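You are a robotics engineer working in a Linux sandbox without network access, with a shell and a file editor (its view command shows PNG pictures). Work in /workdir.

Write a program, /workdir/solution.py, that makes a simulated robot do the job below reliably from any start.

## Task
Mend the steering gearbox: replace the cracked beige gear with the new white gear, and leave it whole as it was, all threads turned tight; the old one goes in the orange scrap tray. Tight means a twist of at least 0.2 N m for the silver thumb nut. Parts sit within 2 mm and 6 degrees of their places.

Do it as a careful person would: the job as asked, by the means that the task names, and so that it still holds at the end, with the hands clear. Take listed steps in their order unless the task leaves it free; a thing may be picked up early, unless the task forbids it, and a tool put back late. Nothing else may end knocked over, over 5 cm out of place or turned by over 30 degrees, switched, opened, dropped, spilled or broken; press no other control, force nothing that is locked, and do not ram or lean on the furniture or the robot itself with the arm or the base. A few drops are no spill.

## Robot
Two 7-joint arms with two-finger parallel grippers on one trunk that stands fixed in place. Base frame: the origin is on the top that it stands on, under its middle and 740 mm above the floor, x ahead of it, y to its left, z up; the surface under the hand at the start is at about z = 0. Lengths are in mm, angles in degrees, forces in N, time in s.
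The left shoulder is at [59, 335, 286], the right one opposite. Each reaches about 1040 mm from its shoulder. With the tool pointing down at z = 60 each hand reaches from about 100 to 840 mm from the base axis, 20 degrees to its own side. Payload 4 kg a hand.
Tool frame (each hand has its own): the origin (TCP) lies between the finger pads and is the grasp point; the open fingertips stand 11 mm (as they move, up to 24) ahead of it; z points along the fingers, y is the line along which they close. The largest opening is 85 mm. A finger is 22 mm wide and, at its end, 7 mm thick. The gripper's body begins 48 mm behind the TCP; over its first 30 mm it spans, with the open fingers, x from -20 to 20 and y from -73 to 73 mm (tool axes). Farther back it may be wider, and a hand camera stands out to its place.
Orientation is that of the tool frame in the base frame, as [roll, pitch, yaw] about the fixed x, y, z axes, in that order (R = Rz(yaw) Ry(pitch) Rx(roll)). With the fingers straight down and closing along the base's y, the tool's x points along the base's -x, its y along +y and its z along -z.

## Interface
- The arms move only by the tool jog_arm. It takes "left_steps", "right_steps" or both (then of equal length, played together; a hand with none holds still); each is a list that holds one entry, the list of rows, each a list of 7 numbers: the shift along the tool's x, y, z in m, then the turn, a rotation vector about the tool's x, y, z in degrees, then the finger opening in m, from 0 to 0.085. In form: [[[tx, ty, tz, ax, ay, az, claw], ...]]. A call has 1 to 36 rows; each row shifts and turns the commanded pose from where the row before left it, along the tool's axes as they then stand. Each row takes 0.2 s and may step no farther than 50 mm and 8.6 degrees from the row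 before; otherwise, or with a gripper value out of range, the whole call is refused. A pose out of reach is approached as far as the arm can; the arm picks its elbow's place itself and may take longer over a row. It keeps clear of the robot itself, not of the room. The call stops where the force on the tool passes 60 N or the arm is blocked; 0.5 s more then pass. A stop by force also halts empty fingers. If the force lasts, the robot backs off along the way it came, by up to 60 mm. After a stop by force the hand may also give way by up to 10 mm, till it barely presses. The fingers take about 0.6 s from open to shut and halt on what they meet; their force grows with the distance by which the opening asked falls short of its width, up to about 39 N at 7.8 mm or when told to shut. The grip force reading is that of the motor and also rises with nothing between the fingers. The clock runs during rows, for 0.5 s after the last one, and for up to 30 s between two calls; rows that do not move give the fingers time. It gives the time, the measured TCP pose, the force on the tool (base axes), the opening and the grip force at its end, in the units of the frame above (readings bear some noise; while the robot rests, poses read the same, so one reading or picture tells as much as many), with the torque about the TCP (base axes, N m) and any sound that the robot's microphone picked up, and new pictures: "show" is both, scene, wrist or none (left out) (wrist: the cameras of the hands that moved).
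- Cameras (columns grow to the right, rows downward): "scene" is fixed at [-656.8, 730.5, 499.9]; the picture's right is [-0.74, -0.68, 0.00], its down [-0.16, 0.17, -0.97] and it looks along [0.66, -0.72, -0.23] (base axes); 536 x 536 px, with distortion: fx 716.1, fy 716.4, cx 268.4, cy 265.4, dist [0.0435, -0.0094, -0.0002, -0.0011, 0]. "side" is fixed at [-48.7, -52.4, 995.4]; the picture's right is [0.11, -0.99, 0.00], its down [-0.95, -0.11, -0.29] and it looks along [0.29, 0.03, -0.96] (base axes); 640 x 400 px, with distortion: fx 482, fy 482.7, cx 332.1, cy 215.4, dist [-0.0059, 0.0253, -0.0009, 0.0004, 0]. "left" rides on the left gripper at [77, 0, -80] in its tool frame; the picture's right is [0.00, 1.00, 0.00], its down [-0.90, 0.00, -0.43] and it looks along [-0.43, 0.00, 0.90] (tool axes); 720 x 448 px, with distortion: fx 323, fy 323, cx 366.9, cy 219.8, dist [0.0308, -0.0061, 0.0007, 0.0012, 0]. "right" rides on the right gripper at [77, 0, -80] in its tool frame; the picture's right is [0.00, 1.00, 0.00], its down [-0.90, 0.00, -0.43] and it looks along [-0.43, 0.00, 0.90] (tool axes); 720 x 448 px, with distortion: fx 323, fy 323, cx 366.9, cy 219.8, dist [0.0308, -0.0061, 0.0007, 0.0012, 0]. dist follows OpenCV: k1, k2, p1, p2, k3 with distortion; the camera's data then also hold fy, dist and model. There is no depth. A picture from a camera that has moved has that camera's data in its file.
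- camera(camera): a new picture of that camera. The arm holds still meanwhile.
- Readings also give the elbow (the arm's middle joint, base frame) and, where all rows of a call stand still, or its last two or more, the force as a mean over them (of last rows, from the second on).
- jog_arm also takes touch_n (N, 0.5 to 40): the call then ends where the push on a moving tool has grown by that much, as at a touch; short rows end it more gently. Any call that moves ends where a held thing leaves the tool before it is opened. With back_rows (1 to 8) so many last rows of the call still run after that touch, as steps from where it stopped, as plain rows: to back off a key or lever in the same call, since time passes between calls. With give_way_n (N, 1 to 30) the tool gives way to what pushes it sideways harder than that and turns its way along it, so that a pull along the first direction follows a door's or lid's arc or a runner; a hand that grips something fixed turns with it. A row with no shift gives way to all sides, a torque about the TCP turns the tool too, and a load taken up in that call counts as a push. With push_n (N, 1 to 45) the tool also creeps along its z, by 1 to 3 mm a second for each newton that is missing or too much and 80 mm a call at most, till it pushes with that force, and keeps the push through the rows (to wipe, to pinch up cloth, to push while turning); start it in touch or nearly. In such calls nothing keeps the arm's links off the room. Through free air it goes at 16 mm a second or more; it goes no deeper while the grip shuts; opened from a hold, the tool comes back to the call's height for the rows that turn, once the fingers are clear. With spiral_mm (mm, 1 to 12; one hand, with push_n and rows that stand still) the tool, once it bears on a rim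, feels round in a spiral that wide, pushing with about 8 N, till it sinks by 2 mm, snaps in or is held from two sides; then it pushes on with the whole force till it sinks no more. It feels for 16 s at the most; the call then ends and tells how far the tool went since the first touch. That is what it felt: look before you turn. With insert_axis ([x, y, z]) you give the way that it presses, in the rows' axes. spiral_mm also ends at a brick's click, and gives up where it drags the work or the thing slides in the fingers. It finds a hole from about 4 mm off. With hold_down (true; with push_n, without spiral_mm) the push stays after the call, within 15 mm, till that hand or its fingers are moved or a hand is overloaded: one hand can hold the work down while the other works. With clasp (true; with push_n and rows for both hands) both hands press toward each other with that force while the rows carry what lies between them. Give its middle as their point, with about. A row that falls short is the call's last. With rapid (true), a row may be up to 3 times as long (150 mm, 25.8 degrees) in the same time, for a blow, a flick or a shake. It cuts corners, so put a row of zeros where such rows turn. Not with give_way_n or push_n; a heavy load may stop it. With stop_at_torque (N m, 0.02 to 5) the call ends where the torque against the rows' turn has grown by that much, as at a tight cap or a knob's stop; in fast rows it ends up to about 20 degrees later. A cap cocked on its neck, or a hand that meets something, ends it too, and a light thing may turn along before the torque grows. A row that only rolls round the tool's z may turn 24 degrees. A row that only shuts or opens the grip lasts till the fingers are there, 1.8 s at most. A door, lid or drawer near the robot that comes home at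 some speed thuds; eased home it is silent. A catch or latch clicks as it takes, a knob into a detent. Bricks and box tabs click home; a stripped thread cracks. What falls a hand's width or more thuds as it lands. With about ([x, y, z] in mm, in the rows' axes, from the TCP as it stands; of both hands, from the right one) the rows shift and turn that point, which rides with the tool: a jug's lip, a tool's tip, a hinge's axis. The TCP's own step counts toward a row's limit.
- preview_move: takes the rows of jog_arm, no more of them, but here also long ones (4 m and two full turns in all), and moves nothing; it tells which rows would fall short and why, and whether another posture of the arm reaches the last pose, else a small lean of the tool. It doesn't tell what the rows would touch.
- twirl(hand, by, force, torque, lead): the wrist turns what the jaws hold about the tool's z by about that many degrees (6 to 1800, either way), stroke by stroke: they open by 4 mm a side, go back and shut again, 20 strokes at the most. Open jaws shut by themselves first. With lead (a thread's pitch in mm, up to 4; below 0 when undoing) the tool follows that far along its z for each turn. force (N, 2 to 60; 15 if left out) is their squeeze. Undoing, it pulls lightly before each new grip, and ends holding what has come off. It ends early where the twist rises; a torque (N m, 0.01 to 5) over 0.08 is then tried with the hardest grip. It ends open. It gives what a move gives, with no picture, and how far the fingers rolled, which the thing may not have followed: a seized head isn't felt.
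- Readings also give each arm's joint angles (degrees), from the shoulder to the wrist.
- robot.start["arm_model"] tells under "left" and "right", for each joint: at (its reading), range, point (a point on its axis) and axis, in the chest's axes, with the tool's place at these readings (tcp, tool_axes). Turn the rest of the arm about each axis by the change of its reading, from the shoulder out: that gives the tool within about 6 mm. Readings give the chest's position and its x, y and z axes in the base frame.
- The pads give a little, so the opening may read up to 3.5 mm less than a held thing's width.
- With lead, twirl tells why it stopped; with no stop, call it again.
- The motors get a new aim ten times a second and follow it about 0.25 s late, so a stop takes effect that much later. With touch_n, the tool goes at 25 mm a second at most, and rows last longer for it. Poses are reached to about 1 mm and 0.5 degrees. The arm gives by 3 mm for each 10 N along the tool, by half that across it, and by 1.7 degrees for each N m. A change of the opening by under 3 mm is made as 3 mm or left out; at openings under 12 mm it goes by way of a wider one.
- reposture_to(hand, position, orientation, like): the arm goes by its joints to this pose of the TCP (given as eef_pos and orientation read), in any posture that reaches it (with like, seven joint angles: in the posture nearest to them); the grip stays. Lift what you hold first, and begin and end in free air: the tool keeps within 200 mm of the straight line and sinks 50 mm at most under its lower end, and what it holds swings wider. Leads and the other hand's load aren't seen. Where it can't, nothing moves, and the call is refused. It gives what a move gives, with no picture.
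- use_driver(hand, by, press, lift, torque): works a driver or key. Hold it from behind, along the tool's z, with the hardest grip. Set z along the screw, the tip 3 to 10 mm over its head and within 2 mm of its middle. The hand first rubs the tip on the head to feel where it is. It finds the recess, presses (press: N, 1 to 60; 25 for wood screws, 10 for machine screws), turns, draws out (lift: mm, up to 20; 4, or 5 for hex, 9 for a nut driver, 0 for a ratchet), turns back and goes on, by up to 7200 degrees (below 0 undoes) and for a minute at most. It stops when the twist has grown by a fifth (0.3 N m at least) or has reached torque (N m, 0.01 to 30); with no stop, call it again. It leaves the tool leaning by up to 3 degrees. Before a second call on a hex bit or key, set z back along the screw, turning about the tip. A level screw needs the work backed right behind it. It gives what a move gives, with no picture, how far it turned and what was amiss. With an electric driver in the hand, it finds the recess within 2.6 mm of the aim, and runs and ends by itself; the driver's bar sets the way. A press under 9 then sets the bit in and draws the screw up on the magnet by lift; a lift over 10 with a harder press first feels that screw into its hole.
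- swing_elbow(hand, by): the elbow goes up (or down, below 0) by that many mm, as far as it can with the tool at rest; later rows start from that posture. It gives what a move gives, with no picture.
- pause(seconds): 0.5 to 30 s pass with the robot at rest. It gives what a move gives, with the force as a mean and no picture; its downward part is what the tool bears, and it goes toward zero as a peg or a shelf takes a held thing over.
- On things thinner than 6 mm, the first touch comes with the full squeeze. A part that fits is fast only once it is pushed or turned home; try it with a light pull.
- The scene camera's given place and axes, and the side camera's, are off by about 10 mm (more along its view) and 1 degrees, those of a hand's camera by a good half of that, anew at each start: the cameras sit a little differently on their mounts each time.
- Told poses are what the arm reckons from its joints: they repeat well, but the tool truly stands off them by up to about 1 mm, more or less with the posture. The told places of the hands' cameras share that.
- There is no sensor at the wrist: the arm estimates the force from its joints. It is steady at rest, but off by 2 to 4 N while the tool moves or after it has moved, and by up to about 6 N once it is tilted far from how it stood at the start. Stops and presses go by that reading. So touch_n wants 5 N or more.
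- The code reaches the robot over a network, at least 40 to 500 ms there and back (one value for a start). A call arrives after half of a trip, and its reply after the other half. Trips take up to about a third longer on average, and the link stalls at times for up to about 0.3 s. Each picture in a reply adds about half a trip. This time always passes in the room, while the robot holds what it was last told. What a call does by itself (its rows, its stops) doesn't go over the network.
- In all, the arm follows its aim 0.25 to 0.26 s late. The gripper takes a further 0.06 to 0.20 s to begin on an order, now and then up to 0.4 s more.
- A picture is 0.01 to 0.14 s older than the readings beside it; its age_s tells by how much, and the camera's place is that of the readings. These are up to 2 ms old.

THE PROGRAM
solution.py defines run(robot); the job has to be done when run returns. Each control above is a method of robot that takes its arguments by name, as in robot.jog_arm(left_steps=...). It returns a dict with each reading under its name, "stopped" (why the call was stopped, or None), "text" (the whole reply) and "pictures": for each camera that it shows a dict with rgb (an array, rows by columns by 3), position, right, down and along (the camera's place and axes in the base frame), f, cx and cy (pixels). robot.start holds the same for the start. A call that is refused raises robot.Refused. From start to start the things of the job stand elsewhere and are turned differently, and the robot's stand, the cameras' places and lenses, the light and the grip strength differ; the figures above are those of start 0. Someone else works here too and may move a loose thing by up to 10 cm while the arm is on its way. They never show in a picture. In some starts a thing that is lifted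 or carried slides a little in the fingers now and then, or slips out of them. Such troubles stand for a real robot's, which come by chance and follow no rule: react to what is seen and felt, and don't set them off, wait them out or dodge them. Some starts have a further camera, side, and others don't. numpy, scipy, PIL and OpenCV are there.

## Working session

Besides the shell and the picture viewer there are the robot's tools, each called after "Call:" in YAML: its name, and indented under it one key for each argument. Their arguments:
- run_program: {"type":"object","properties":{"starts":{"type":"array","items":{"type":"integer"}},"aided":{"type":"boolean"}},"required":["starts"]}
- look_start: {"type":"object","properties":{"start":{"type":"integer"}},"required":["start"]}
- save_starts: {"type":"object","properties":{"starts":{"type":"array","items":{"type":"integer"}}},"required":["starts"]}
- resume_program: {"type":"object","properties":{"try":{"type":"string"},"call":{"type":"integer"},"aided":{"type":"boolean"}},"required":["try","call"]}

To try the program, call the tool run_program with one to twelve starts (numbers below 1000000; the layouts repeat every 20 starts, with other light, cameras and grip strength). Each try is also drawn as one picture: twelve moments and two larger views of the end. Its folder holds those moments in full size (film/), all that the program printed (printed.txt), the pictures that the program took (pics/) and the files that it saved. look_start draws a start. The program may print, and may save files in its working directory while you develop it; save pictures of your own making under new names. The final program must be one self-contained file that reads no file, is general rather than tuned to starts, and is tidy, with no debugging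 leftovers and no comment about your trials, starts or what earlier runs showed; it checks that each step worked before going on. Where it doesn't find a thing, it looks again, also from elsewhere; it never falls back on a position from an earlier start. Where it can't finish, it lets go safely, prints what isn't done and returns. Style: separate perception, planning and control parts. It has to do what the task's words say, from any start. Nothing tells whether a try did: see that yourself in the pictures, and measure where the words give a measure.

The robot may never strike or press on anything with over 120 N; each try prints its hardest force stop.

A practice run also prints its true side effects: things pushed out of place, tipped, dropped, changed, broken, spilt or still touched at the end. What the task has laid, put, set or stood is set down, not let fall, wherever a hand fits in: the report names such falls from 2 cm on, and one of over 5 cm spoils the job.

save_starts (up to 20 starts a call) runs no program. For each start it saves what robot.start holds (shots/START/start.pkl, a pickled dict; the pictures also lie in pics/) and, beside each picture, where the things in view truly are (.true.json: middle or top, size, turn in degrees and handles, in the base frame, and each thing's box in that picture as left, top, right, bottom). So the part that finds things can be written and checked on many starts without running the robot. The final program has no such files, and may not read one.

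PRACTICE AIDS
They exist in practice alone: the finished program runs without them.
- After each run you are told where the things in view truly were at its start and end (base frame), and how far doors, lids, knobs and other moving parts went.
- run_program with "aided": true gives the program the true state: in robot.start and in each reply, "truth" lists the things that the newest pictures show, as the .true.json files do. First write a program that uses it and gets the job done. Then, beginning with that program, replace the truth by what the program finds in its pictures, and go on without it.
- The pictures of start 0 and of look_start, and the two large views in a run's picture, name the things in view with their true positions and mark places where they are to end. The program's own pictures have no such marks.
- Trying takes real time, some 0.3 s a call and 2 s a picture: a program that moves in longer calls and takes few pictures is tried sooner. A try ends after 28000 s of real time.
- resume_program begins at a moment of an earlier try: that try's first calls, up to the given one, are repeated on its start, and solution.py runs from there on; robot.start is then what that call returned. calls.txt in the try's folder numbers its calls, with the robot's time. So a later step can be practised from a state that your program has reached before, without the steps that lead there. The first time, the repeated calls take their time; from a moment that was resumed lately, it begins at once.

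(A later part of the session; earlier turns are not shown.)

```bash
cd /workdir && cat src/p0_model.py src/p2_planning.py
```

```text
"""Mend the steering gearbox.

The thumb nuts, the bridge plate and the red and blue gears come off and are laid on the
mat, the cracked gear goes in the scrap tray, and the gearbox is built up again round the
new gear.

Lengths are in mm and angles in degrees, in the base frame. A hand's pose is the vector
[x, y, z, heading, lean, tip]: heading is the bearing of the tool's x (the camera's side),
lean tilts the fingers from straight down toward that side, about their closing line, and
tip then tilts them about the tool's x.
"""
import itertools
from contextlib import contextmanager, suppress
from dataclasses import dataclass, replace

import cv2
import numpy as np
from scipy import ndimage, optimize
from scipy.spatial.transform import Rotation


# ======================================================================================
# The robot and the parts
# ======================================================================================

HANDS = ("left", "right")
SIDE = {"left": 1, "right": -1}
SHOULDER = {hand: np.array([60.0, 330.0 * SIDE[hand], 286.0]) for hand in HANDS}
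UPPER_ARM, FOREARM, WRIST_TO_TCP = 421.0, 314.0, 310.0
CAMERA_IN_TOOL = np.array([77.0, 0.0, -80.0])
WIDE_OPEN = 85.0
UP, TWIST, LEAN = np.eye(6)[2:5]     # unit changes of a pose

# Along (u) and across (v) the gearbox, from the middle of the bridge; +u is its T end.
STUDS = ((77.0, 32.0), (77.0, -32.0), (-79.0, 0.0))
MOTOR_SHAFT, INPUT_SHAFT = (73.0, 0.0), (35.65, 0.0)
MIDDLE_SHAFT, OUTPUT_SHAFT = (-1.7, 0.0), (-39.0, 0.0)
STUD_TOP, SHAFT_TOP, BORE = 112.0, 97.0, 3.3
# The gearbox's tabs, base and deck lie round one middle; each is (half size, bottom, top).
FRAME_MIDDLE = (5.0, 0.0)
FRAME = (((120, 12), 0, 6), ((100, 50), 0, 6), ((94, 42), 50, 54))
WHEEL_TEETH, PINION_TEETH = 26, 11
THREAD_PITCH, THREAD_TURNS = 1.0, 6.0
TRAY_SIZE, TRAY_FLOOR = (140.0, 110.0), 4.0


@dataclass(frozen=True)
class Kind:
    """The shape of a part, what marks it in a picture, and how it is gripped."""
    colour: str
    height: float
    outline: tuple          # strokes (from, to, radius) that cover it, seen from above
    outline_height: float
    marks: tuple = ()       # circles (place, radii) on its top face
    width: float = 0.0      # between the fingers
    opening: float = 0.0    # of the fingers on their way to it
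    grip_height: float = 0.0  # of the TCP over its foot
    grip_at: float = 0.0    # of the TCP along its u
    grip_turns: tuple = ()  # headings, from its yaw, with a firm grip; any, if empty
    teeth: tuple = ()       # rings (number, radius, height) of teeth
    discs: tuple = ()       # (radius, bottom, top) that a round part is made of, widest first

    @property
    def is_round(self):
        return bool(self.discs)

    @property
    def radius(self):
        return max(np.hypot(*end) + r for a, b, r in self.outline for end in (a, b))

    def distance(self, uv):
        """How far points (u, v) lie outside the outline."""
        gaps = []
        for a, b, radius in self.outline:
            along, offset = np.subtract(b, a), uv - np.array(a)
            share = np.clip(offset @ along / max(along @ along, 1e-9), 0, 1)
            gaps.append(np.linalg.norm(offset - share[..., None] * along, axis=-1) - radius)
        return np.min(gaps, axis=0)

    def apart(self, one, other):
        """How far the marks on its two faces move, at the most, between two places."""
        return max(np.linalg.norm(one.point(uv, height) - other.point(uv, height))
                   for uv, _ in self.marks for height in (0, self.height))


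MIDDLE = (0.0, 0.0)
WHEEL, PINION = (WHEEL_TEETH, 26.0, 8.0), (PINION_TEETH, 11.3, 20.0)


def double_gear(colour):
    """A wheel under a pinion. It is gripped with a pinion tooth square to a finger."""
    turns = tuple(90.0 + np.arange(2 * PINION_TEETH) * 180.0 / PINION_TEETH)
    return Kind(colour, 20.0, ((MIDDLE, MIDDLE, 28.0),), 8.0, ((MIDDLE, (3.3,)),),
                25.7, 38.0, 33.5, grip_turns=turns, teeth=(WHEEL, PINION),
                discs=((28.0, 0.0, 8.0), (13.0, 8.0, 20.0)))


NUT = Kind("white", 16.0, ((MIDDLE, MIDDLE, 12.5),), 12.0, ((MIDDLE, (12.2, 3.4)),),
           24.6, 35.0, 27.5, discs=((12.3, 7.0, 16.0), (6.5, 0.0, 7.0)))
OUTPUT_GEAR = Kind("red", 34.0, ((MIDDLE, MIDDLE, 28.0),), 8.0, ((MIDDLE, (7.5, 3.3)),),
                   16.1, 30.0, 41.0, teeth=(WHEEL,), discs=((28.0, 0.0, 8.0), (8.0, 8.0, 34.0)))
BRIDGE = Kind("white", 8.0, (((-77.0, 0.0), (77.0, 0.0), 14.0), (STUDS[0], STUDS[1], 11.0)), 6.0,
              tuple((place, (3.7,)) for place in STUDS + (INPUT_SHAFT, MIDDLE_SHAFT))
              + ((OUTPUT_SHAFT, (8.7,)),),
              28.1, 44.0, 24.8, grip_at=15.0, grip_turns=(0.0, 180.0))
TRAY = Kind("orange", 30.0, tuple(((-56.0, v), (56.0, v), 14.0) for v in np.linspace(-41, 41, 6)), 22.0)


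@dataclass
class Place:
    """Where a thing stands: the middle of its foot, and the bearing of its u.

    A gear's u passes through a gap of its wheel and a tooth of its pinion."""
    foot: np.ndarray
    yaw: float = 0.0
    tumbled: np.ndarray = None  # its axes, where it does not stand upright

    @property
    def axes(self):
        if self.tumbled is None:
            return Rotation.from_euler("z", self.yaw, degrees=True).as_matrix()
        return self.tumbled

    def point(self, uv, height=0.0):
        return self.foot + self.axes @ (*uv, height)


@dataclass(eq=False)
class Part:
    """A loose thing, and what is known of it."""
    name: str
    kind: Kind
    seat_uv: tuple = None   # its place in the gearbox
    seat_height: float = 0.0
    seated: bool = False
    seat_yaw: float = 0.0   # from the gearbox's u
    first_yaw: float = None  # of a gear, as it meshed before the job
    rise: float = 0.0       # of a nut, up its thread
    hand: str = None        # the one that turns a nut
    place: Place = None     # where it was last seen or put, when out of the gearbox
    lost: bool = False      # it has left the fingers, somewhere near that place

    def seat(self, gearbox):
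        return Place(gearbox.point(self.seat_uv, self.seat_height + self.rise),
                     gearbox.yaw + self.seat_yaw)


class Trouble(Exception):
    """A step did not work out."""


class OutOfReach(Trouble):
    """A hand has fallen short of a pose."""


def wrap(angle, period=360.0):
    return (angle + period / 2) % period - period / 2


def bearing(vector):
    return np.degrees(np.arctan2(vector[..., 1], vector[..., 0]))


def turned(uv, angle):
    """The flat vectors uv, turned counter-clockwise by the angles."""
    uv = np.asarray(uv, float)
    c, s = np.cos(np.radians(angle)), np.sin(np.radians(angle))
    return np.stack([c * uv[..., 0] - s * uv[..., 1], s * uv[..., 0] + c * uv[..., 1]], -1)


def tool_axes(poses):
    """Rotation matrices of poses; their columns are the tool's x, y and z."""
    heading, lean, tip = np.radians(poses[..., 3]), *np.radians([poses[..., 4:5], poses[..., 5:6]])
    c, s, zero = np.cos(heading), np.sin(heading), np.zeros_like(heading)
    out, across, down = np.stack([c, s, zero], -1), np.stack([s, -c, zero], -1), np.array([0, 0, -1])
    ahead = np.sin(lean) * out + np.cos(lean) * down
    return np.stack([np.cos(lean) * out - np.sin(lean) * down,
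                     np.cos(tip) * across + np.sin(tip) * ahead,
                     np.cos(tip) * ahead - np.sin(tip) * across], -1)


def pose_of(position, axes):
    """The poses with these positions and tool axes."""
    lean, tip = np.arcsin(np.clip(axes[..., 2, 0], -1, 1)), np.arctan2(-axes[..., 2, 1], -axes[..., 2, 2])
    angles = np.stack([bearing(axes[..., 0]), np.degrees(lean), np.degrees(tip)], -1)
    return np.concatenate([position, angles], -1)


def upright(point, heading):
    return np.array([*point, heading, 0.0, 0.0])


def backed_off(poses, distance, slant=0.0):
    """The poses, drawn back along the tool, or along a line that leans more by the slant."""
    poses = np.array(poses, float)
    poses[..., :3] -= distance * tool_axes(poses + slant * LEAN)[..., 2]
    return poses


def at_height(poses, z):
    poses = np.array(poses, float)
    poses[..., 2] = z
    return poses


def grid(*axes):
    """Every combination of the values, one to a row."""
    return np.stack(np.meshgrid(*axes, indexing="ij"), -1).reshape(-1, len(axes)).astype(float)


# ======================================================================================
# Planning
# ======================================================================================

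HOVER = 75.0         # how far the hand stands off a grip to look and to travel
LOW_HOVER = 45.0     # the same, over the gearbox
FINGERTIP = 23.5     # ahead of the TCP, with the fingers on a narrow part
MAX_ROLL = 135.0     # of the hand from the bearing of its arm
BENCH_DEPTH = 430.0  # beyond the gearbox; farther back the bench has a rail
PLAY = 16.0          # of the open fingers round a tumbled part
LEAN_RANGE = (-44, 64)  # that keeps the camera and its bracket off the mat
LEANS = (0, 6, -6, 11, -11, 17, -17, 24, -24, 32, -32)


def box_distance(a, b):
    """The distance from a corner, given those from its two faces; below zero inside."""
    return np.hypot(np.maximum(a, 0), np.maximum(b, 0)) + np.minimum(np.maximum(a, b), 0)


@dataclass
class Prism:
    """An upright solid over a rectangle that is grown by the rounding."""
    middle: tuple
    half: tuple
    rounding: float
    bottom: float
    top: float
    yaw: float = 0.0

    def distance(self, points):
        q = np.abs(turned(points[..., :2] - self.middle[:2], -self.yaw)) - self.half
        flat, z = box_distance(q[..., 0], q[..., 1]) - self.rounding, points[..., 2]
        return box_distance(flat, np.maximum(self.bottom - z, z - self.top))


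@dataclass
class Shape:
    """A part at a place, upright or tumbled."""
    kind: Kind
    place: Place

    def distance(self, points):
        kind, own = self.kind, (points - self.place.foot) @ self.place.axes
        flat, z = kind.distance(own[..., :2]) + kind.radius, own[..., 2]
        return np.min([box_distance(flat - radius, np.maximum(bottom - z, z - top))
                       for radius, bottom, top in kind.discs or [(kind.radius, 0, kind.height)]], axis=0)


@dataclass
class Rod:
    start: np.ndarray
    end: np.ndarray
    radius: float

    def distance(self, points):
        along, offset = self.end - self.start, points - self.start
        share = np.clip(offset @ along / (along @ along), 0, 1)
        return np.linalg.norm(offset - share[..., None] * along, axis=-1) - self.radius


class Relief:
    """Things of unknown kind, given by their heights over the cells of the map."""

    def __init__(self, heights, known):
        """What stands on or by the known solids is left out; the rest is filled and widened."""
        cells = grid(MAP_X, MAP_Y, [4]).reshape(*heights.shape, 3)
        heights = np.where(np.min([solid.distance(cells) for solid in known], axis=0) < 22, 0, heights)
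        heights = ndimage.grey_closing(heights, 3)
        heights = np.maximum(heights, ndimage.grey_dilation(heights, 5) - 60)
        levels = np.arange(0, MAP_TOP + 1, MAP_CELL)
        free = heights[..., None] <= levels
        self.field = MAP_CELL * np.where(free, ndimage.distance_transform_edt(free) - 0.5,
                                         0.5 - ndimage.distance_transform_edt(~free))

    def distance(self, points):
        cells = (points - (MAP_X[0], MAP_Y[0], 0)) / MAP_CELL
        inside = ndimage.map_coordinates(self.field, np.moveaxis(cells, -1, 0), order=1,
                                         mode="nearest")
        return np.maximum(inside, points[..., 2] - MAP_TOP)


def stand_solids():
    """The fixed parts of the robot: its mast and the columns of its arms."""
    return [Prism(MIDDLE, (0, 0), 50, 0, 85), Prism((-17.5, 0), (92.5, 30), 0, 85, 112),
            Rod(np.array([0.0, 0, 108]), np.array([-155.0, 0, 750]), 22),
            *(Prism(SHOULDER[hand], (0, 0), 50, 0, 335) for hand in HANDS)]


def rail_solids(x):
    return [Prism((x + 500, 0), (500, 2000), 0, MAP_TOP, 2000)]


def arm_solids(hand, first_joint, elbow, pose):
    wrist = backed_off(pose, WRIST_TO_TCP)[:3]
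    return [Prism(SHOULDER[hand], (26, 47), 20, 240, 335, -SIDE[hand] * first_joint),
            Rod(SHOULDER[hand] + (0, 0, 60), elbow, 52), Rod(elbow, wrist, 50),
            Rod(wrist, backed_off(pose, 60)[:3], 105)]


class Assembly:
    """The gearbox's frame, what stands in and on it, and those of the parts that are seated."""

    def __init__(self, place, parts):
        shafts = ((INPUT_SHAFT, 56), (MIDDLE_SHAFT, 66), (OUTPUT_SHAFT, 76))
        columns = [(MOTOR_SHAFT, 13, 66), (MOTOR_SHAFT, 28, 50),
                   *((post, 6, 50) for post in FRAME_MIDDLE + grid((-86, 86), (-34, 34))),
                   *((shaft, *size) for shaft, collar in shafts for size in ((6, collar), (3, SHAFT_TOP))),
                   *((stud, *size) for stud in STUDS for size in ((7, 92), (3, STUD_TOP)))]
        middle = place.point(FRAME_MIDDLE)
        self.place, self.parts = place, parts
        self.hull = Prism(middle, (120, 50), 1, 0, 122, place.yaw)
        self.fixed = [*(Prism(middle, half, 1, *heights, place.yaw) for half, *heights in FRAME),
                      *(Prism(place.point(uv), (0, 0), radius, 0, top) for uv, radius, top in columns)]

    def distance(self, points):
        seated = [Shape(part.kind, part.seat(self.place)) for part in self.parts if part.seated]
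        gaps = self.hull.distance(points)
        near = points[gaps < 80]
        gaps[gaps < 80] = np.min([solid.distance(near) for solid in self.fixed + seated], axis=0)
        return gaps


def tray_solids(place):
    half = np.divide(TRAY_SIZE, 2) - 4
    walls = [Prism(place.point(half * side), half * np.abs(side[::-1]), 4, 0, TRAY.height, place.yaw)
             for side in ((1, 0), (-1, 0), (0, 1), (0, -1))]
    return [Prism(place.foot, half, 4, 0, TRAY_FLOOR, place.yaw), *walls]


def fingertip(opening):
    """How far the fingertips stand ahead of the TCP."""
    return FINGERTIP + 0.5 - 13 * (opening / WIDE_OPEN) ** 2.5


def hand_balls(opening):
    """Balls (x, y, z, radius) in the tool's frame that stand for the hand and its wrist."""
    half, knuckle = opening / 2, 64 + 9 * opening / WIDE_OPEN
    sides = np.array([-1, 1])
    return np.vstack([
        grid((-7, 7), sides * (half + 5), np.linspace(-12, fingertip(opening) - 4, 4), [5]),
        grid((-8, 8), sides * (half + 17), (-17, -32), [10]),
        grid((-10, 10), np.linspace(10 - knuckle, knuckle - 10, 7), (-53, -70), [12]),
        grid((71, 84, 96), (-8, 8), (-83, -95, -107), [10]),
        grid((-50, -36), (-10, 10), (-91, -103, -114), [10]),
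        grid((50, 72), (-32, -11, 11, 32), [-157], [15]),
        grid([0], [0], np.linspace(-115, -WRIST_TO_TCP, 8), [46])])


def part_balls(kind):
    """Balls in the part's own frame along its edges."""
    rings = [((0, 0, z, 4), radius, 30 if radius > 20 else 60)
< truncated lines 362-545 >
...ift, turn):
    """The poses along a path of straight legs, at most that far apart, less the first."""
    steps = []
    for a, b in zip(path, path[1:]):
        count = max(np.linalg.norm((b - a)[:3]) / shift, np.abs((b - a)[3:]).sum() / turn)
        steps.extend(np.linspace(a, b, 1 + int(np.ceil(count)))[1:])
    return np.array(steps or path[-1:])


def ways_between(hand, a, b):
    """Straight and round the arm's column; the hand turns evenly against its arm."""
    ends = np.array([a, b])
    count = 2 + int(np.linalg.norm((b - a)[:3]) / 70)
    spokes = ends[:, :2] - SHOULDER[hand][:2]
    straight, round_about = np.linspace(a, b, count), np.linspace(a, b, count)
    round_about[:, :2] = SHOULDER[hand][:2] + turned(
        np.outer(np.linspace(*np.hypot(*spokes.T), count), (1, 0)), np.linspace(*bearing(spokes), count))
    rolls = np.linspace(*(ends[:, 3] - arm_bearing(hand, ends)), count)
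    for way in (straight, round_about):
        way[1:-1, 3] = (arm_bearing(hand, way) + rolls)[1:-1]
    return straight, round_about


def crossings(hand, a, b):
    """Ways from a to b, direct or by points ahead, turning on the way, after it or before it."""
    ways = list(ways_between(hand, a, b))
    for ahead in grid((260, 390), (0, 250, -250)):
        via = upright((*ahead, max(a[2], b[2])), 0)
        via[3] = arm_bearing(hand, via) + np.mean([end[3] - arm_bearing(hand, end) for end in (a, b)])
        ways += [np.vstack([first, second[1:]]) for first in ways_between(hand, a, via)
                 for second in ways_between(hand, via, b)]
    for way in ways:
        yield way
        for kept in (a, b):
            yield np.vstack([a, np.column_stack([way[:, :3], np.tile(kept[3:], (len(way), 1))]), b])


def ready_pose(hand):
    return upright((430, 480 * SIDE[hand], 380), 0)


def lookouts(hand):
    """Poses from which the hand's camera sees its side of the bench."""
    return [ready_pose(hand), upright((430, 130 * SIDE[hand], 380), 0), upright((290, 60 * SIDE[hand], 330), 0)]


def back_lookouts(gearbox):
    """Poses from which a camera looks down the front of what stands behind the gearbox."""
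    return [upright(gearbox.foot + (250, y, 325), 0) for y in (110, -110)]


def rest_pose(hand, work):
    """Out to the hand's own side, with its arm pointing away from the work."""
    away = SIDE[hand] * bearing(SHOULDER[hand] - work)
    angle = SIDE[hand] * np.clip(away % 360, 60, 112)
    return upright((*(SHOULDER[hand][:2] + turned((420, 0), angle)), 335), angle)


def plain_posture(hand, pose):
    """The joint angles that reach an upright pose with the elbow straight up."""
    arm = backed_off(pose, WRIST_TO_TCP)[:3] - SHOULDER[hand]
    span, towards = np.linalg.norm(arm), bearing(arm)
    shoulder = np.degrees(np.arccos(arm[2] / span) - np.arccos(
        (UPPER_ARM ** 2 + span ** 2 - FOREARM ** 2) / (2 * UPPER_ARM * span)))
    elbow = np.degrees(np.arccos((span ** 2 - UPPER_ARM ** 2 - FOREARM ** 2) / (2 * UPPER_ARM * FOREARM)))
    return [-SIDE[hand] * towards, shoulder, 0, elbow, 0, 180 - shoulder - elbow,
            -SIDE[hand] * (pose[3] - towards)]


class Planner:
    """Chooses poses and paths that a hand reaches and that keep it clear of the solids."""

    def __init__(self):
        everywhere = Prism(MIDDLE, (2000, 2000), 0, 0, MAP_TOP)
        self.solids = {"stand": stand_solids(), "rail": rail_solids(580), "unknown": [everywhere]}
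        self.failures = []      # poses where a move has not worked out

    @contextmanager
    def attempt(self, pose):
        """Notes a pose as a failure if what is done there ends in trouble."""
        self.failures.append(pose)
        yield
        self.failures.pop()

    def shunning(self, poses, reach):
        """Costs for coming near the poses where a move has not worked out."""
        marks = np.array([(0, 0, 0), (40, 0, 0)])
        gaps = (np.linalg.norm(carried(poses, marks) - carried(pose, marks), axis=-1).max(-1)
                for pose in self.failures)
        return sum(40 * np.maximum(0, 1 - gap / reach) for gap in gaps)

    def distance(self, points, without=()):
        nearest = np.full(points.shape[:-1], np.inf)
        for name, solids in self.solids.items():
            for solid in solids if name not in without else ():
                nearest = np.minimum(nearest, solid.distance(points))
        return nearest

    def clearance(self, hand, poses, balls, without=()):
        return (self.distance(carried(poses, balls), (hand, *without)) - balls[:, 3]).min(-1)

    def best(self, hand, poses, costs, balls, without=(), approach=0.0, slant=0.0,
             least=3.0, ample=25.0):
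        """The cheapest pose that is free, and so is the approach to it, as (cost, pose)."""
        ways = np.stack([backed_off(poses, distance, slant)
                         for distance in np.linspace(0, approach, 1 + int(approach / 15))])
        margin = reach_margin(hand, ways).min(0)
        costs = costs + 0.3 * np.maximum(0, 40 - margin)
        order = [i for i in np.argsort(costs) if margin[i] >= 0 and np.isfinite(costs[i])]
        found = None
        for first in range(0, min(len(order), 1200), 30):
            some = order[first:first + 30]
            if found and found[0] <= costs[some[0]]:
                break
            room = self.clearance(hand, ways[:, some], balls, without).min(0)
            total = np.where(room >= least, costs[some] + 2 * np.maximum(0, ample - room), np.inf)
            if total.min() < (found[0] if found else np.inf):
                found = total.min(), unwound(hand, poses[some[total.argmin()]])
        return found

    def route(self, hand, start, goal, balls):
        """Legs up, across and down, the lowest and plainest with room to spare; or None."""
        ends = np.array([start, unwound(hand, goal)])
        room_at_ends = self.clearance(hand, ends, balls)
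        reach = min(0.0, reach_margin(hand, ends, MAX_ROLL + 15).min() - 1)
        least_lack, fallback = np.inf, None
        for z in np.arange(ends[:, 2].min(), 430, 45):
            up, down = at_height(ends, np.maximum(ends[:, 2], z))
            for across in crossings(hand, up, down):
                legs = [[ends[0], up], across, [down, ends[1]]]
                poses = stepped(np.vstack(legs), 20, 10)
                if reach_margin(hand, poses, MAX_ROLL + 15).min() < reach:
                    continue
                away = np.linalg.norm(poses[:, None, :2] - ends[:, :2], axis=-1)
                wanted = np.minimum(20, (room_at_ends - 2 + 0.15 * away).min(1))
                room = self.clearance(hand, poses, balls)
                lack = (wanted - room).max()
                if lack <= 0:
                    return legs
                if lack < least_lack and room.min() >= min(3, room_at_ends.min() - 2):
                    least_lack, fallback = lack, legs
        return fallback

    def viewpoint(self, hand, target, z, balls, heading, insist=0.02, askance=0.0, lean=0.0):
        """A pose at this height, with about this heading, that sees the target about that
        far to one side, as (cost, pose)."""
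        spread = np.linspace(-0.9, 0.9, 19) * (z + 80 - target[2])
        poses = grid(target[0] + spread, target[1] + spread, [z], heading + np.arange(0, 360, 20), [lean], [0])
        seen = np.einsum("ni,nij->nj", target - poses[:, :3], tool_axes(poses)) - CAMERA_IN_TOOL
        inward = np.degrees(np.arctan2(-seen[:, 0], seen[:, 2]))
        aside = np.degrees(np.arctan2(seen[:, 1], seen[:, 2]))
        costs = np.abs(inward - 17) + np.abs(aside - askance) + insist * np.abs(wrap(poses[:, 3] - heading))
        costs[(inward < 5) | (inward > 40) | (np.abs(aside) > 30)] = np.inf
        return self.best(hand, poses, costs, balls, least=12)

    def grasp(self, hand, part, place, leans, heading, without=(), axis=None):
        """The best grasp of a part that stands there, with the hand along the axis if given."""
        kind, options = part.kind, []
        headings = place.yaw + np.array(kind.grip_turns or np.arange(0, 360, 10.0))
        if axis is not None:
            headings = headings[np.abs(wrap(headings - axis, 180)) < 15]
        for lean, slant in sorted(grid(leans, (0, 15, -15)).tolist(), key=lambda o: np.abs(o).sum()):
            awkward = abs(lean) + abs(slant)
            if any(option.cost <= awkward for option in options):
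                break
            every = unwound(hand, grip_poses(kind, place, headings, lean))
            for poses in [every] if kind.is_round else every[:, None]:
                costs = (awkward + 0.04 * np.abs(poses[:, 3] - heading)
                         + 0.04 * np.abs(poses[:, 3] - arm_bearing(hand, poses)))
                balls = Hold.of(kind, place, poses[0], kind.opening).balls
                found = self.best(hand, poses, costs, balls, (part.name, *without), HOVER, slant)
                if found:
                    options.append(Grasp(hand, found[1], kind.opening, kind.width, slant, found[0]))
        return min(options, key=lambda option: option.cost, default=None)

    def pinch(self, hand, part):
        """The best grasp of a part, however it lies. The hand feels its way there, so it may
        enter the margin that the map leaves round unknown things."""
        options, (unknown,) = [], self.solids["unknown"]
        for width, poses, costs in (disc_pinches if part.kind.is_round else plate_pinches)(part.kind, part.place):
            fit = ((poses[:, 4] > LEAN_RANGE[0] - 1) & (np.hypot(*poses[:, 4:].T) < 56)
                   & (lowest_point(poses, hand_balls(width)) > -0.5))
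            poses, costs, balls = poses[fit], costs[fit], hand_balls(width + PLAY)
            ways = np.stack([backed_off(poses, distance) for distance in np.linspace(0, HOVER, 4)])
            room = (unknown.distance(carried(ways, balls)) - balls[:, 3]).min((0, 2))
            costs += (np.where(room > -2 * MAP_CELL, 4 * np.maximum(0, 5 - room), np.inf)
                      + self.shunning(poses, 50) + 0.3 * np.hypot(*poses[:, 4:].T)
                      + 0.04 * np.abs(wrap(poses[:, 3] - arm_bearing(hand, poses))))
            found = self.best(hand, poses, costs, balls, ["unknown"], HOVER, least=1.5, ample=8)
            if found:
                options.append(Grasp(hand, found[1], width + PLAY, width, cost=found[0]))
        return min(options, key=lambda option: option.cost, default=None)

    def sweep(self, hand, point):
        """The widest range of headings that the hand can turn through over a nut."""
        middle = bearing(point - SHOULDER[hand])
        poses = grid(*point[:, None], middle + np.arange(1 - MAX_ROLL, MAX_ROLL, 4), [0], [0])
        free = np.ones(len(poses), bool)
        for rise in (0, 8):
            raised = backed_off(poses, rise)
            free &= reach_margin(hand, raised) >= 0
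            free &= self.clearance(hand, raised, hand_balls(NUT.opening), ["gearbox"]) >= 6
        runs, count = ndimage.label(free)
        if not count:
            return None
        headings = poses[runs == 1 + np.bincount(runs)[1:].argmax(), 3]
        return (headings[0], headings[-1]) if headings[-1] - headings[0] >= 60 else None

    def parking(self, hand, hold, pose, taker=None, gap=24):
        """A pose near this one that stands the held part on free mat, where the taker's
        hand can pick it up. What both hands reach is kept for handing over."""
        kind = hold.kind
        feet = grid(np.arange(120, 620, 20), np.arange(-700, 701, 20), [0])
        narrowest = max(radius for _, _, radius in kind.outline)
        feet = feet[self.distance(feet + (0, 0, 5), HANDS) >= narrowest + gap]
        grips = np.pad(feet + (0, 0, kind.grip_height), ((0, 0), (0, 3)))
        reaches = {h: np.minimum(*(reach_margin(h, backed_off(grips, d), 360) for d in (0, HOVER)))
                   for h in HANDS}
        reach = reaches[taker or hand]
        cramped = np.maximum(0, 80 - reach) + np.maximum(0, 110 - self.distance(feet + (0, 0, 105), HANDS))
        if not taker:
            cramped += 70 * (np.minimum(*reaches.values()) > 20)
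        headings = np.arange(0, 360, 15.0)
        feet, cramped = (np.repeat(values[reach >= 15], len(headings), 0) for values in (feet, cramped))
        poses = unwound(hand, hold.poses_for(feet, np.resize(headings, len(feet))))
        costs = (0.3 * cramped + self.shunning(poses, 150)
                 + 0.06 * np.linalg.norm(poses[:, :2] - pose[:2], axis=1)
                 + 0.03 * np.abs(poses[:, 3] - pose[3])
                 + 0.06 * np.abs(poses[:, 3] - arm_bearing(hand, poses)))
        usable = reach_margin(hand, poses) >= 20
        if len(kind.grip_turns) == 1:
            yaws = poses[:, 3] + hold.place_at(hold.poses_for(np.zeros(3), 0)[0]).yaw
            rolls = wrap(yaws + kind.grip_turns[0] - bearing(feet - SHOULDER[taker or hand]))
            usable &= np.abs(rolls) < MAX_ROLL - 30
        usable[usable] = self.clearance(hand, poses[usable], hold.part_balls[::3], HANDS) >= gap
        found = self.best(hand, poses[usable], costs[usable], hold.balls, (), HOVER, hold.slant, 0.6 * gap, 35)
        if not found and gap > 12:
            return self.parking(hand, hold, pose, taker, gap / 2)
        return found and found[1]

    def into_tray(self, hand, hold, tray, heading):
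        """The best pose that stands the held part in the tray, if need be a little tilted; or None."""
        slack = np.divide(TRAY_SIZE, 2) - hold.kind.radius - 14
        spots = grid(*(np.linspace(-s, s, 5) for s in slack), np.arange(0, 360, 15))
        feet = np.array([tray.point(uv, TRAY_FLOOR) for uv in spots[:, :2]])
        options = []
        for tilt in (0, 7, -7, 14, -14):
            if any(cost <= 2 * abs(tilt) for cost, _ in options):
                break
            tilted = replace(hold, attitude=(hold.attitude[0] + tilt, 0))
            poses = unwound(hand, tilted.poses_for(feet, spots[:, 2]))
            costs = 0.4 * np.hypot(spots[:, 0], spots[:, 1]) + 2 * abs(tilt) + 0.04 * np.abs(poses[:, 3] - heading)
            options += filter(None, [self.best(hand, poses, costs, hold.balls, ["tray"], HOVER)])
        return min(options, key=lambda option: option[0], default=(0, None))[1]

    def onto_seat(self, hand, part, hold, gearbox, heading):
        """The pose that seats the held gear or bridge; a gear's wheel then meshes."""
        seat = part.seat(gearbox)
        turns = np.arange(WHEEL_TEETH) * 360 / WHEEL_TEETH if part.kind.teeth else np.zeros(1)
        headings = seat.yaw - hold.place_at(upright((0, 0, 0), 0)).yaw + turns
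        poses = unwound(hand, hold.poses_for(seat.foot, headings))
        askew = np.abs(wrap(headings - gearbox.yaw, 180))
        costs = np.where(askew < 15, 0.3 * askew + 0.04 * np.abs(poses[:, 3] - heading), np.inf)
        found = self.best(hand, poses, costs, hand_balls(part.kind.opening), ["gearbox"], HOVER)
        return found and found[1]
```

```bash
cd /workdir && sed -n 148,340p src/p2_planning.py
```

```text
def part_balls(kind):
    """Balls in the part's own frame along its edges."""
    rings = [((0, 0, z, 4), radius, 30 if radius > 20 else 60)
             for radius, bottom, top in kind.discs for z in {bottom + 4, max(bottom + 4, top - 4)}]
    rings = rings or [((*point, 4, 4), radius, 90) for a, b, radius in kind.outline
                      for point in np.linspace(a, b, 1 + int(np.hypot(*np.subtract(b, a)) / 20))]
    return np.vstack([middle + np.pad(turned((radius - 4, 0), np.arange(0, 360, step)), ((0, 0), (0, 2)))
                      for middle, radius, step in rings])


def carried(poses, balls):
    """Where the middles of balls in the tool's frame are at these poses."""
    return poses[..., None, :3] + balls[:, :3] @ np.swapaxes(tool_axes(poses), -1, -2)


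def lowest_point(poses, balls):
    return (carried(poses, balls)[..., 2] - balls[:, 3]).min(-1)


@dataclass
class Hold:
    """How a part hangs in a hand, and how the hand sets it down."""
    kind: Kind
    foot: np.ndarray        # in the tool's frame
    axes: np.ndarray        # of the part, in the tool's frame
    opening: float          # that lets it go
    attitude: tuple         # lean and tip of the hand that sets it down
    sure: bool = True       # the part was upright when it was gripped

    @staticmethod
    def of(kind, place, pose, opening):
        back = tool_axes(pose).T
        return Hold(kind, back @ (place.foot - pose[:3]), back @ place.axes, opening,
                    tuple(pose[4:]), place.tumbled is None)

    @property
    def is_plain(self):
        return self.sure and not any(self.attitude)

    @property
    def slant(self):
        """Of the hand's way to where it sets the part down: an unsure hold comes from above."""
        return 0.0 if self.sure else -self.attitude[0]

    @property
    def part_balls(self):
        balls = part_balls(self.kind)
        balls[:, :3] = self.foot + balls[:, :3] @ self.axes.T
        return balls

    @property
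    def balls(self):
        return np.vstack([hand_balls(self.opening), self.part_balls])

    def place_at(self, pose):
        axes = tool_axes(pose)
        return Place(pose[:3] + axes @ self.foot, bearing(axes @ self.axes[:, 0]))

    def poses_for(self, feet, headings):
        """Poses with these headings that stand the part on these points."""
        level = np.array([0, 0, 0, 0, *self.attitude], float)
        poses = level + np.outer(headings, TWIST)
        poses[:, :2] = (feet - tool_axes(poses) @ self.foot)[:, :2]
        poses[:, 2] = feet[..., 2] - min(lowest_point(level, self.part_balls),
                                         lowest_point(level, hand_balls(self.opening)) + 0.5)
        return poses

    def righted(self, reach=1.0):
        """The same hold, with the attitude that lets the part down lowest, and a round one most
        nearly upright, within that share of the range of leans."""
        def awkwardness(hold):
            pose = hold.poses_for(np.zeros(3), 0)[0]
            tilt = np.degrees(np.arccos(np.clip(tool_axes(pose)[2] @ hold.axes[:, 2], -1, 1)))
            height = carried(pose, hold.part_balls)[:, 2].mean()
            return height + 0.1 * np.hypot(*hold.attitude) + 0.8 * tilt * self.kind.is_round

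        angles = np.arange(-36, 37, 4)
        attitudes = grid(np.linspace(*LEAN_RANGE, 28), [0]) if self.kind.is_round else grid(angles, angles)
        return min((replace(self, attitude=tuple(reach * pair)) for pair in attitudes), key=awkwardness)


@dataclass
class Grasp:
    hand: str
    pose: np.ndarray
    opening: float          # of the fingers on their way
    width: float            # between them once they are shut
    slant: float = 0.0      # of their way
    cost: float = 0.0

    def before(self, distance):
        return backed_off(self.pose, distance, self.slant)

    def refitted(self, kind, place):
        """The same grasp of the part where it now stands, with the least change of heading."""
        changes = wrap(place.yaw + np.array(kind.grip_turns) - self.pose[3]) if kind.grip_turns else [0]
        heading = self.pose[3] + min(changes, key=abs)
        return replace(self, pose=grip_poses(kind, place, [heading], self.pose[4])[0])


def grip_poses(kind, place, headings, lean):
    """Poses that grip an upright part. A leaning pad has a low corner, which stays as high
    as a level pad's edge and comes near the part's middle."""
    touch = np.array([-np.clip(0.3 * lean, -6, 6), 0, FINGERTIP])
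    height = kind.grip_height - FINGERTIP + (11 - abs(touch[0])) * abs(np.sin(np.radians(lean)))
    poses = grid(*place.point((kind.grip_at, 0), height)[:, None], headings, [lean], [0])
    poses[:, :3] -= tool_axes(poses) @ touch
    return poses


def pinch_axes(lines, swings):
    """Tool axes that close along the lines, swung about them from the steepest way down."""
    down = lines * lines[:, 2:] - (0, 0, 1) + 1e-6
    down /= np.linalg.norm(down, axis=-1, keepdims=True)
    ahead = Rotation.from_rotvec(lines * swings[:, None], degrees=True).apply(down)
    return np.stack([np.cross(lines, ahead), lines, ahead], -1)


def plate_pinches(kind, place):
    """Ways to pinch a plate, across a stroke of its outline or by its faces, as (width, poses, costs)."""
    for a, b, radius in kind.outline:
        length = np.hypot(*np.subtract(b, a))
        along = np.subtract(b, a) / length
        middles = np.array([place.point(uv, kind.height / 2)
                            for uv in np.linspace(a - 6 * along, b + 6 * along, 1 + int(length / 8))])
        levers = np.linalg.norm((middles - place.point((kind.grip_at, 0)))[:, :2], axis=-1)
        across = np.append(turned(along, 90), 0)
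        for width, line, depths, bother in ((2 * radius, across, (2.7, 6, 11), 0),
                                            (kind.height, (0, 0, 1), (-4, 1, 6), 10)):
            number, sign, swing, depth = grid(range(len(middles)), (1, -1), np.arange(-36, 37, 12), depths).T
            number, axes = number.astype(int), pinch_axes(np.outer(sign, place.axes @ line), swing)
            ahead = depth - 11 * np.abs(axes[..., 0] @ place.axes[:, 2]) - FINGERTIP
            poses = pose_of(middles[number] + axes[..., 2] * ahead[:, None], axes)
            costs = bother + 0.15 * levers[number] + 0.7 * (depths[-1] - depth)
            for side in (1, -1):
                pad = grid((-9, 0, 9), [side * (width / 2 - 1)], FINGERTIP - np.array([1.5, 5, 9]))
                costs[Shape(kind, place).distance(carried(poses, pad)).min(-1) >= 0] = np.inf
            yield width, poses, costs


def disc_pinches(kind, place):
    """Ways to pinch a round part across one of its discs, as (width, poses, costs). What costs
    most is a tilt that the hand cannot take out by leaning."""
    for radius, bottom, top in kind.discs:
        width, heights = 2 * radius - 0.3, np.linspace(bottom + 3, top - 3, 2 + int((top - bottom) / 15))
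        height, angle, swing, aside, depth = grid(heights, np.arange(0, 360, 15), np.arange(-55, 56, 11),
                                                  (-7, 0, 7), (3, 6, 10)).T
        axes = pinch_axes(turned((1, 0), angle) @ place.axes[:, :2].T, swing)
        touch = axes[..., 0] * aside[:, None] + axes[..., 2] * (fingertip(width) - depth)[:, None]
        poses = pose_of(place.foot + np.outer(height, place.axes[:, 2]) - touch, axes)
        outward, _, ahead = (place.axes[:, 2] @ axes).T
        wanted = np.degrees(np.arctan2(outward, -ahead))
        lean = np.clip(wanted, *LEAN_RANGE)
        yield width, poses, np.abs(wanted - lean) + 0.2 * np.abs(lean) + 0.6 * np.abs(aside) + 1.2 * (10 - depth)


def hover_over(foot):
    """How far over a place a part is carried: no higher than it takes to clear the studs."""
    return np.clip(STUD_TOP + 25 - foot[2], LOW_HOVER, HOVER)


def arm_bearing(hand, poses):
    return bearing(backed_off(poses, WRIST_TO_TCP)[..., :3] - SHOULDER[hand])


def unwound(hand, poses):
    """The same poses, with their headings within half a turn of the arm's bearing."""
    poses, middle = np.array(poses, float), arm_bearing(hand, poses)
    poses[..., 3] = middle + wrap(poses[..., 3] - middle)
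    return poses


def reach_margin(hand, poses, max_roll=MAX_ROLL):
    """Roughly how many mm the poses lie inside what the arm reaches with its elbow up."""
    arm = backed_off(poses, WRIST_TO_TCP)[..., :3] - SHOULDER[hand]
    span, radial = np.linalg.norm(arm, axis=-1), np.hypot(arm[..., 0], arm[..., 1])
    corner = np.clip((FOREARM ** 2 + span ** 2 - UPPER_ARM ** 2) / (2 * FOREARM * span), -1, 1)
    slope = np.arctan2(arm[..., 2], radial) - np.arccos(corner)
    forearm = np.concatenate([arm[..., :2] * (np.cos(slope) / radial)[..., None],
                              np.sin(slope)[..., None]], -1)
    bend = np.degrees(np.arccos(np.clip((forearm * tool_axes(poses)[..., 2]).sum(-1), -1, 1)))
    roll = np.abs(wrap(poses[..., 3] - bearing(arm)))
    return np.minimum.reduce([span - 255, 715 - span, radial - 140, 2 * (112 - bend),
                              2 * (max_roll - roll), 2 * (140 - np.abs(bearing(arm)))])


def stepped(path, shift, turn):
    """The poses along a path of straight legs, at most that far apart, less the first."""
    steps = []
    for a, b in zip(path, path[1:]):
        count = max(np.linalg.norm((b - a)[:3]) / shift, np.abs((b - a)[3:]).sum() / turn)
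        steps.extend(np.linspace(a, b, 1 + int(np.ceil(count)))[1:])
```

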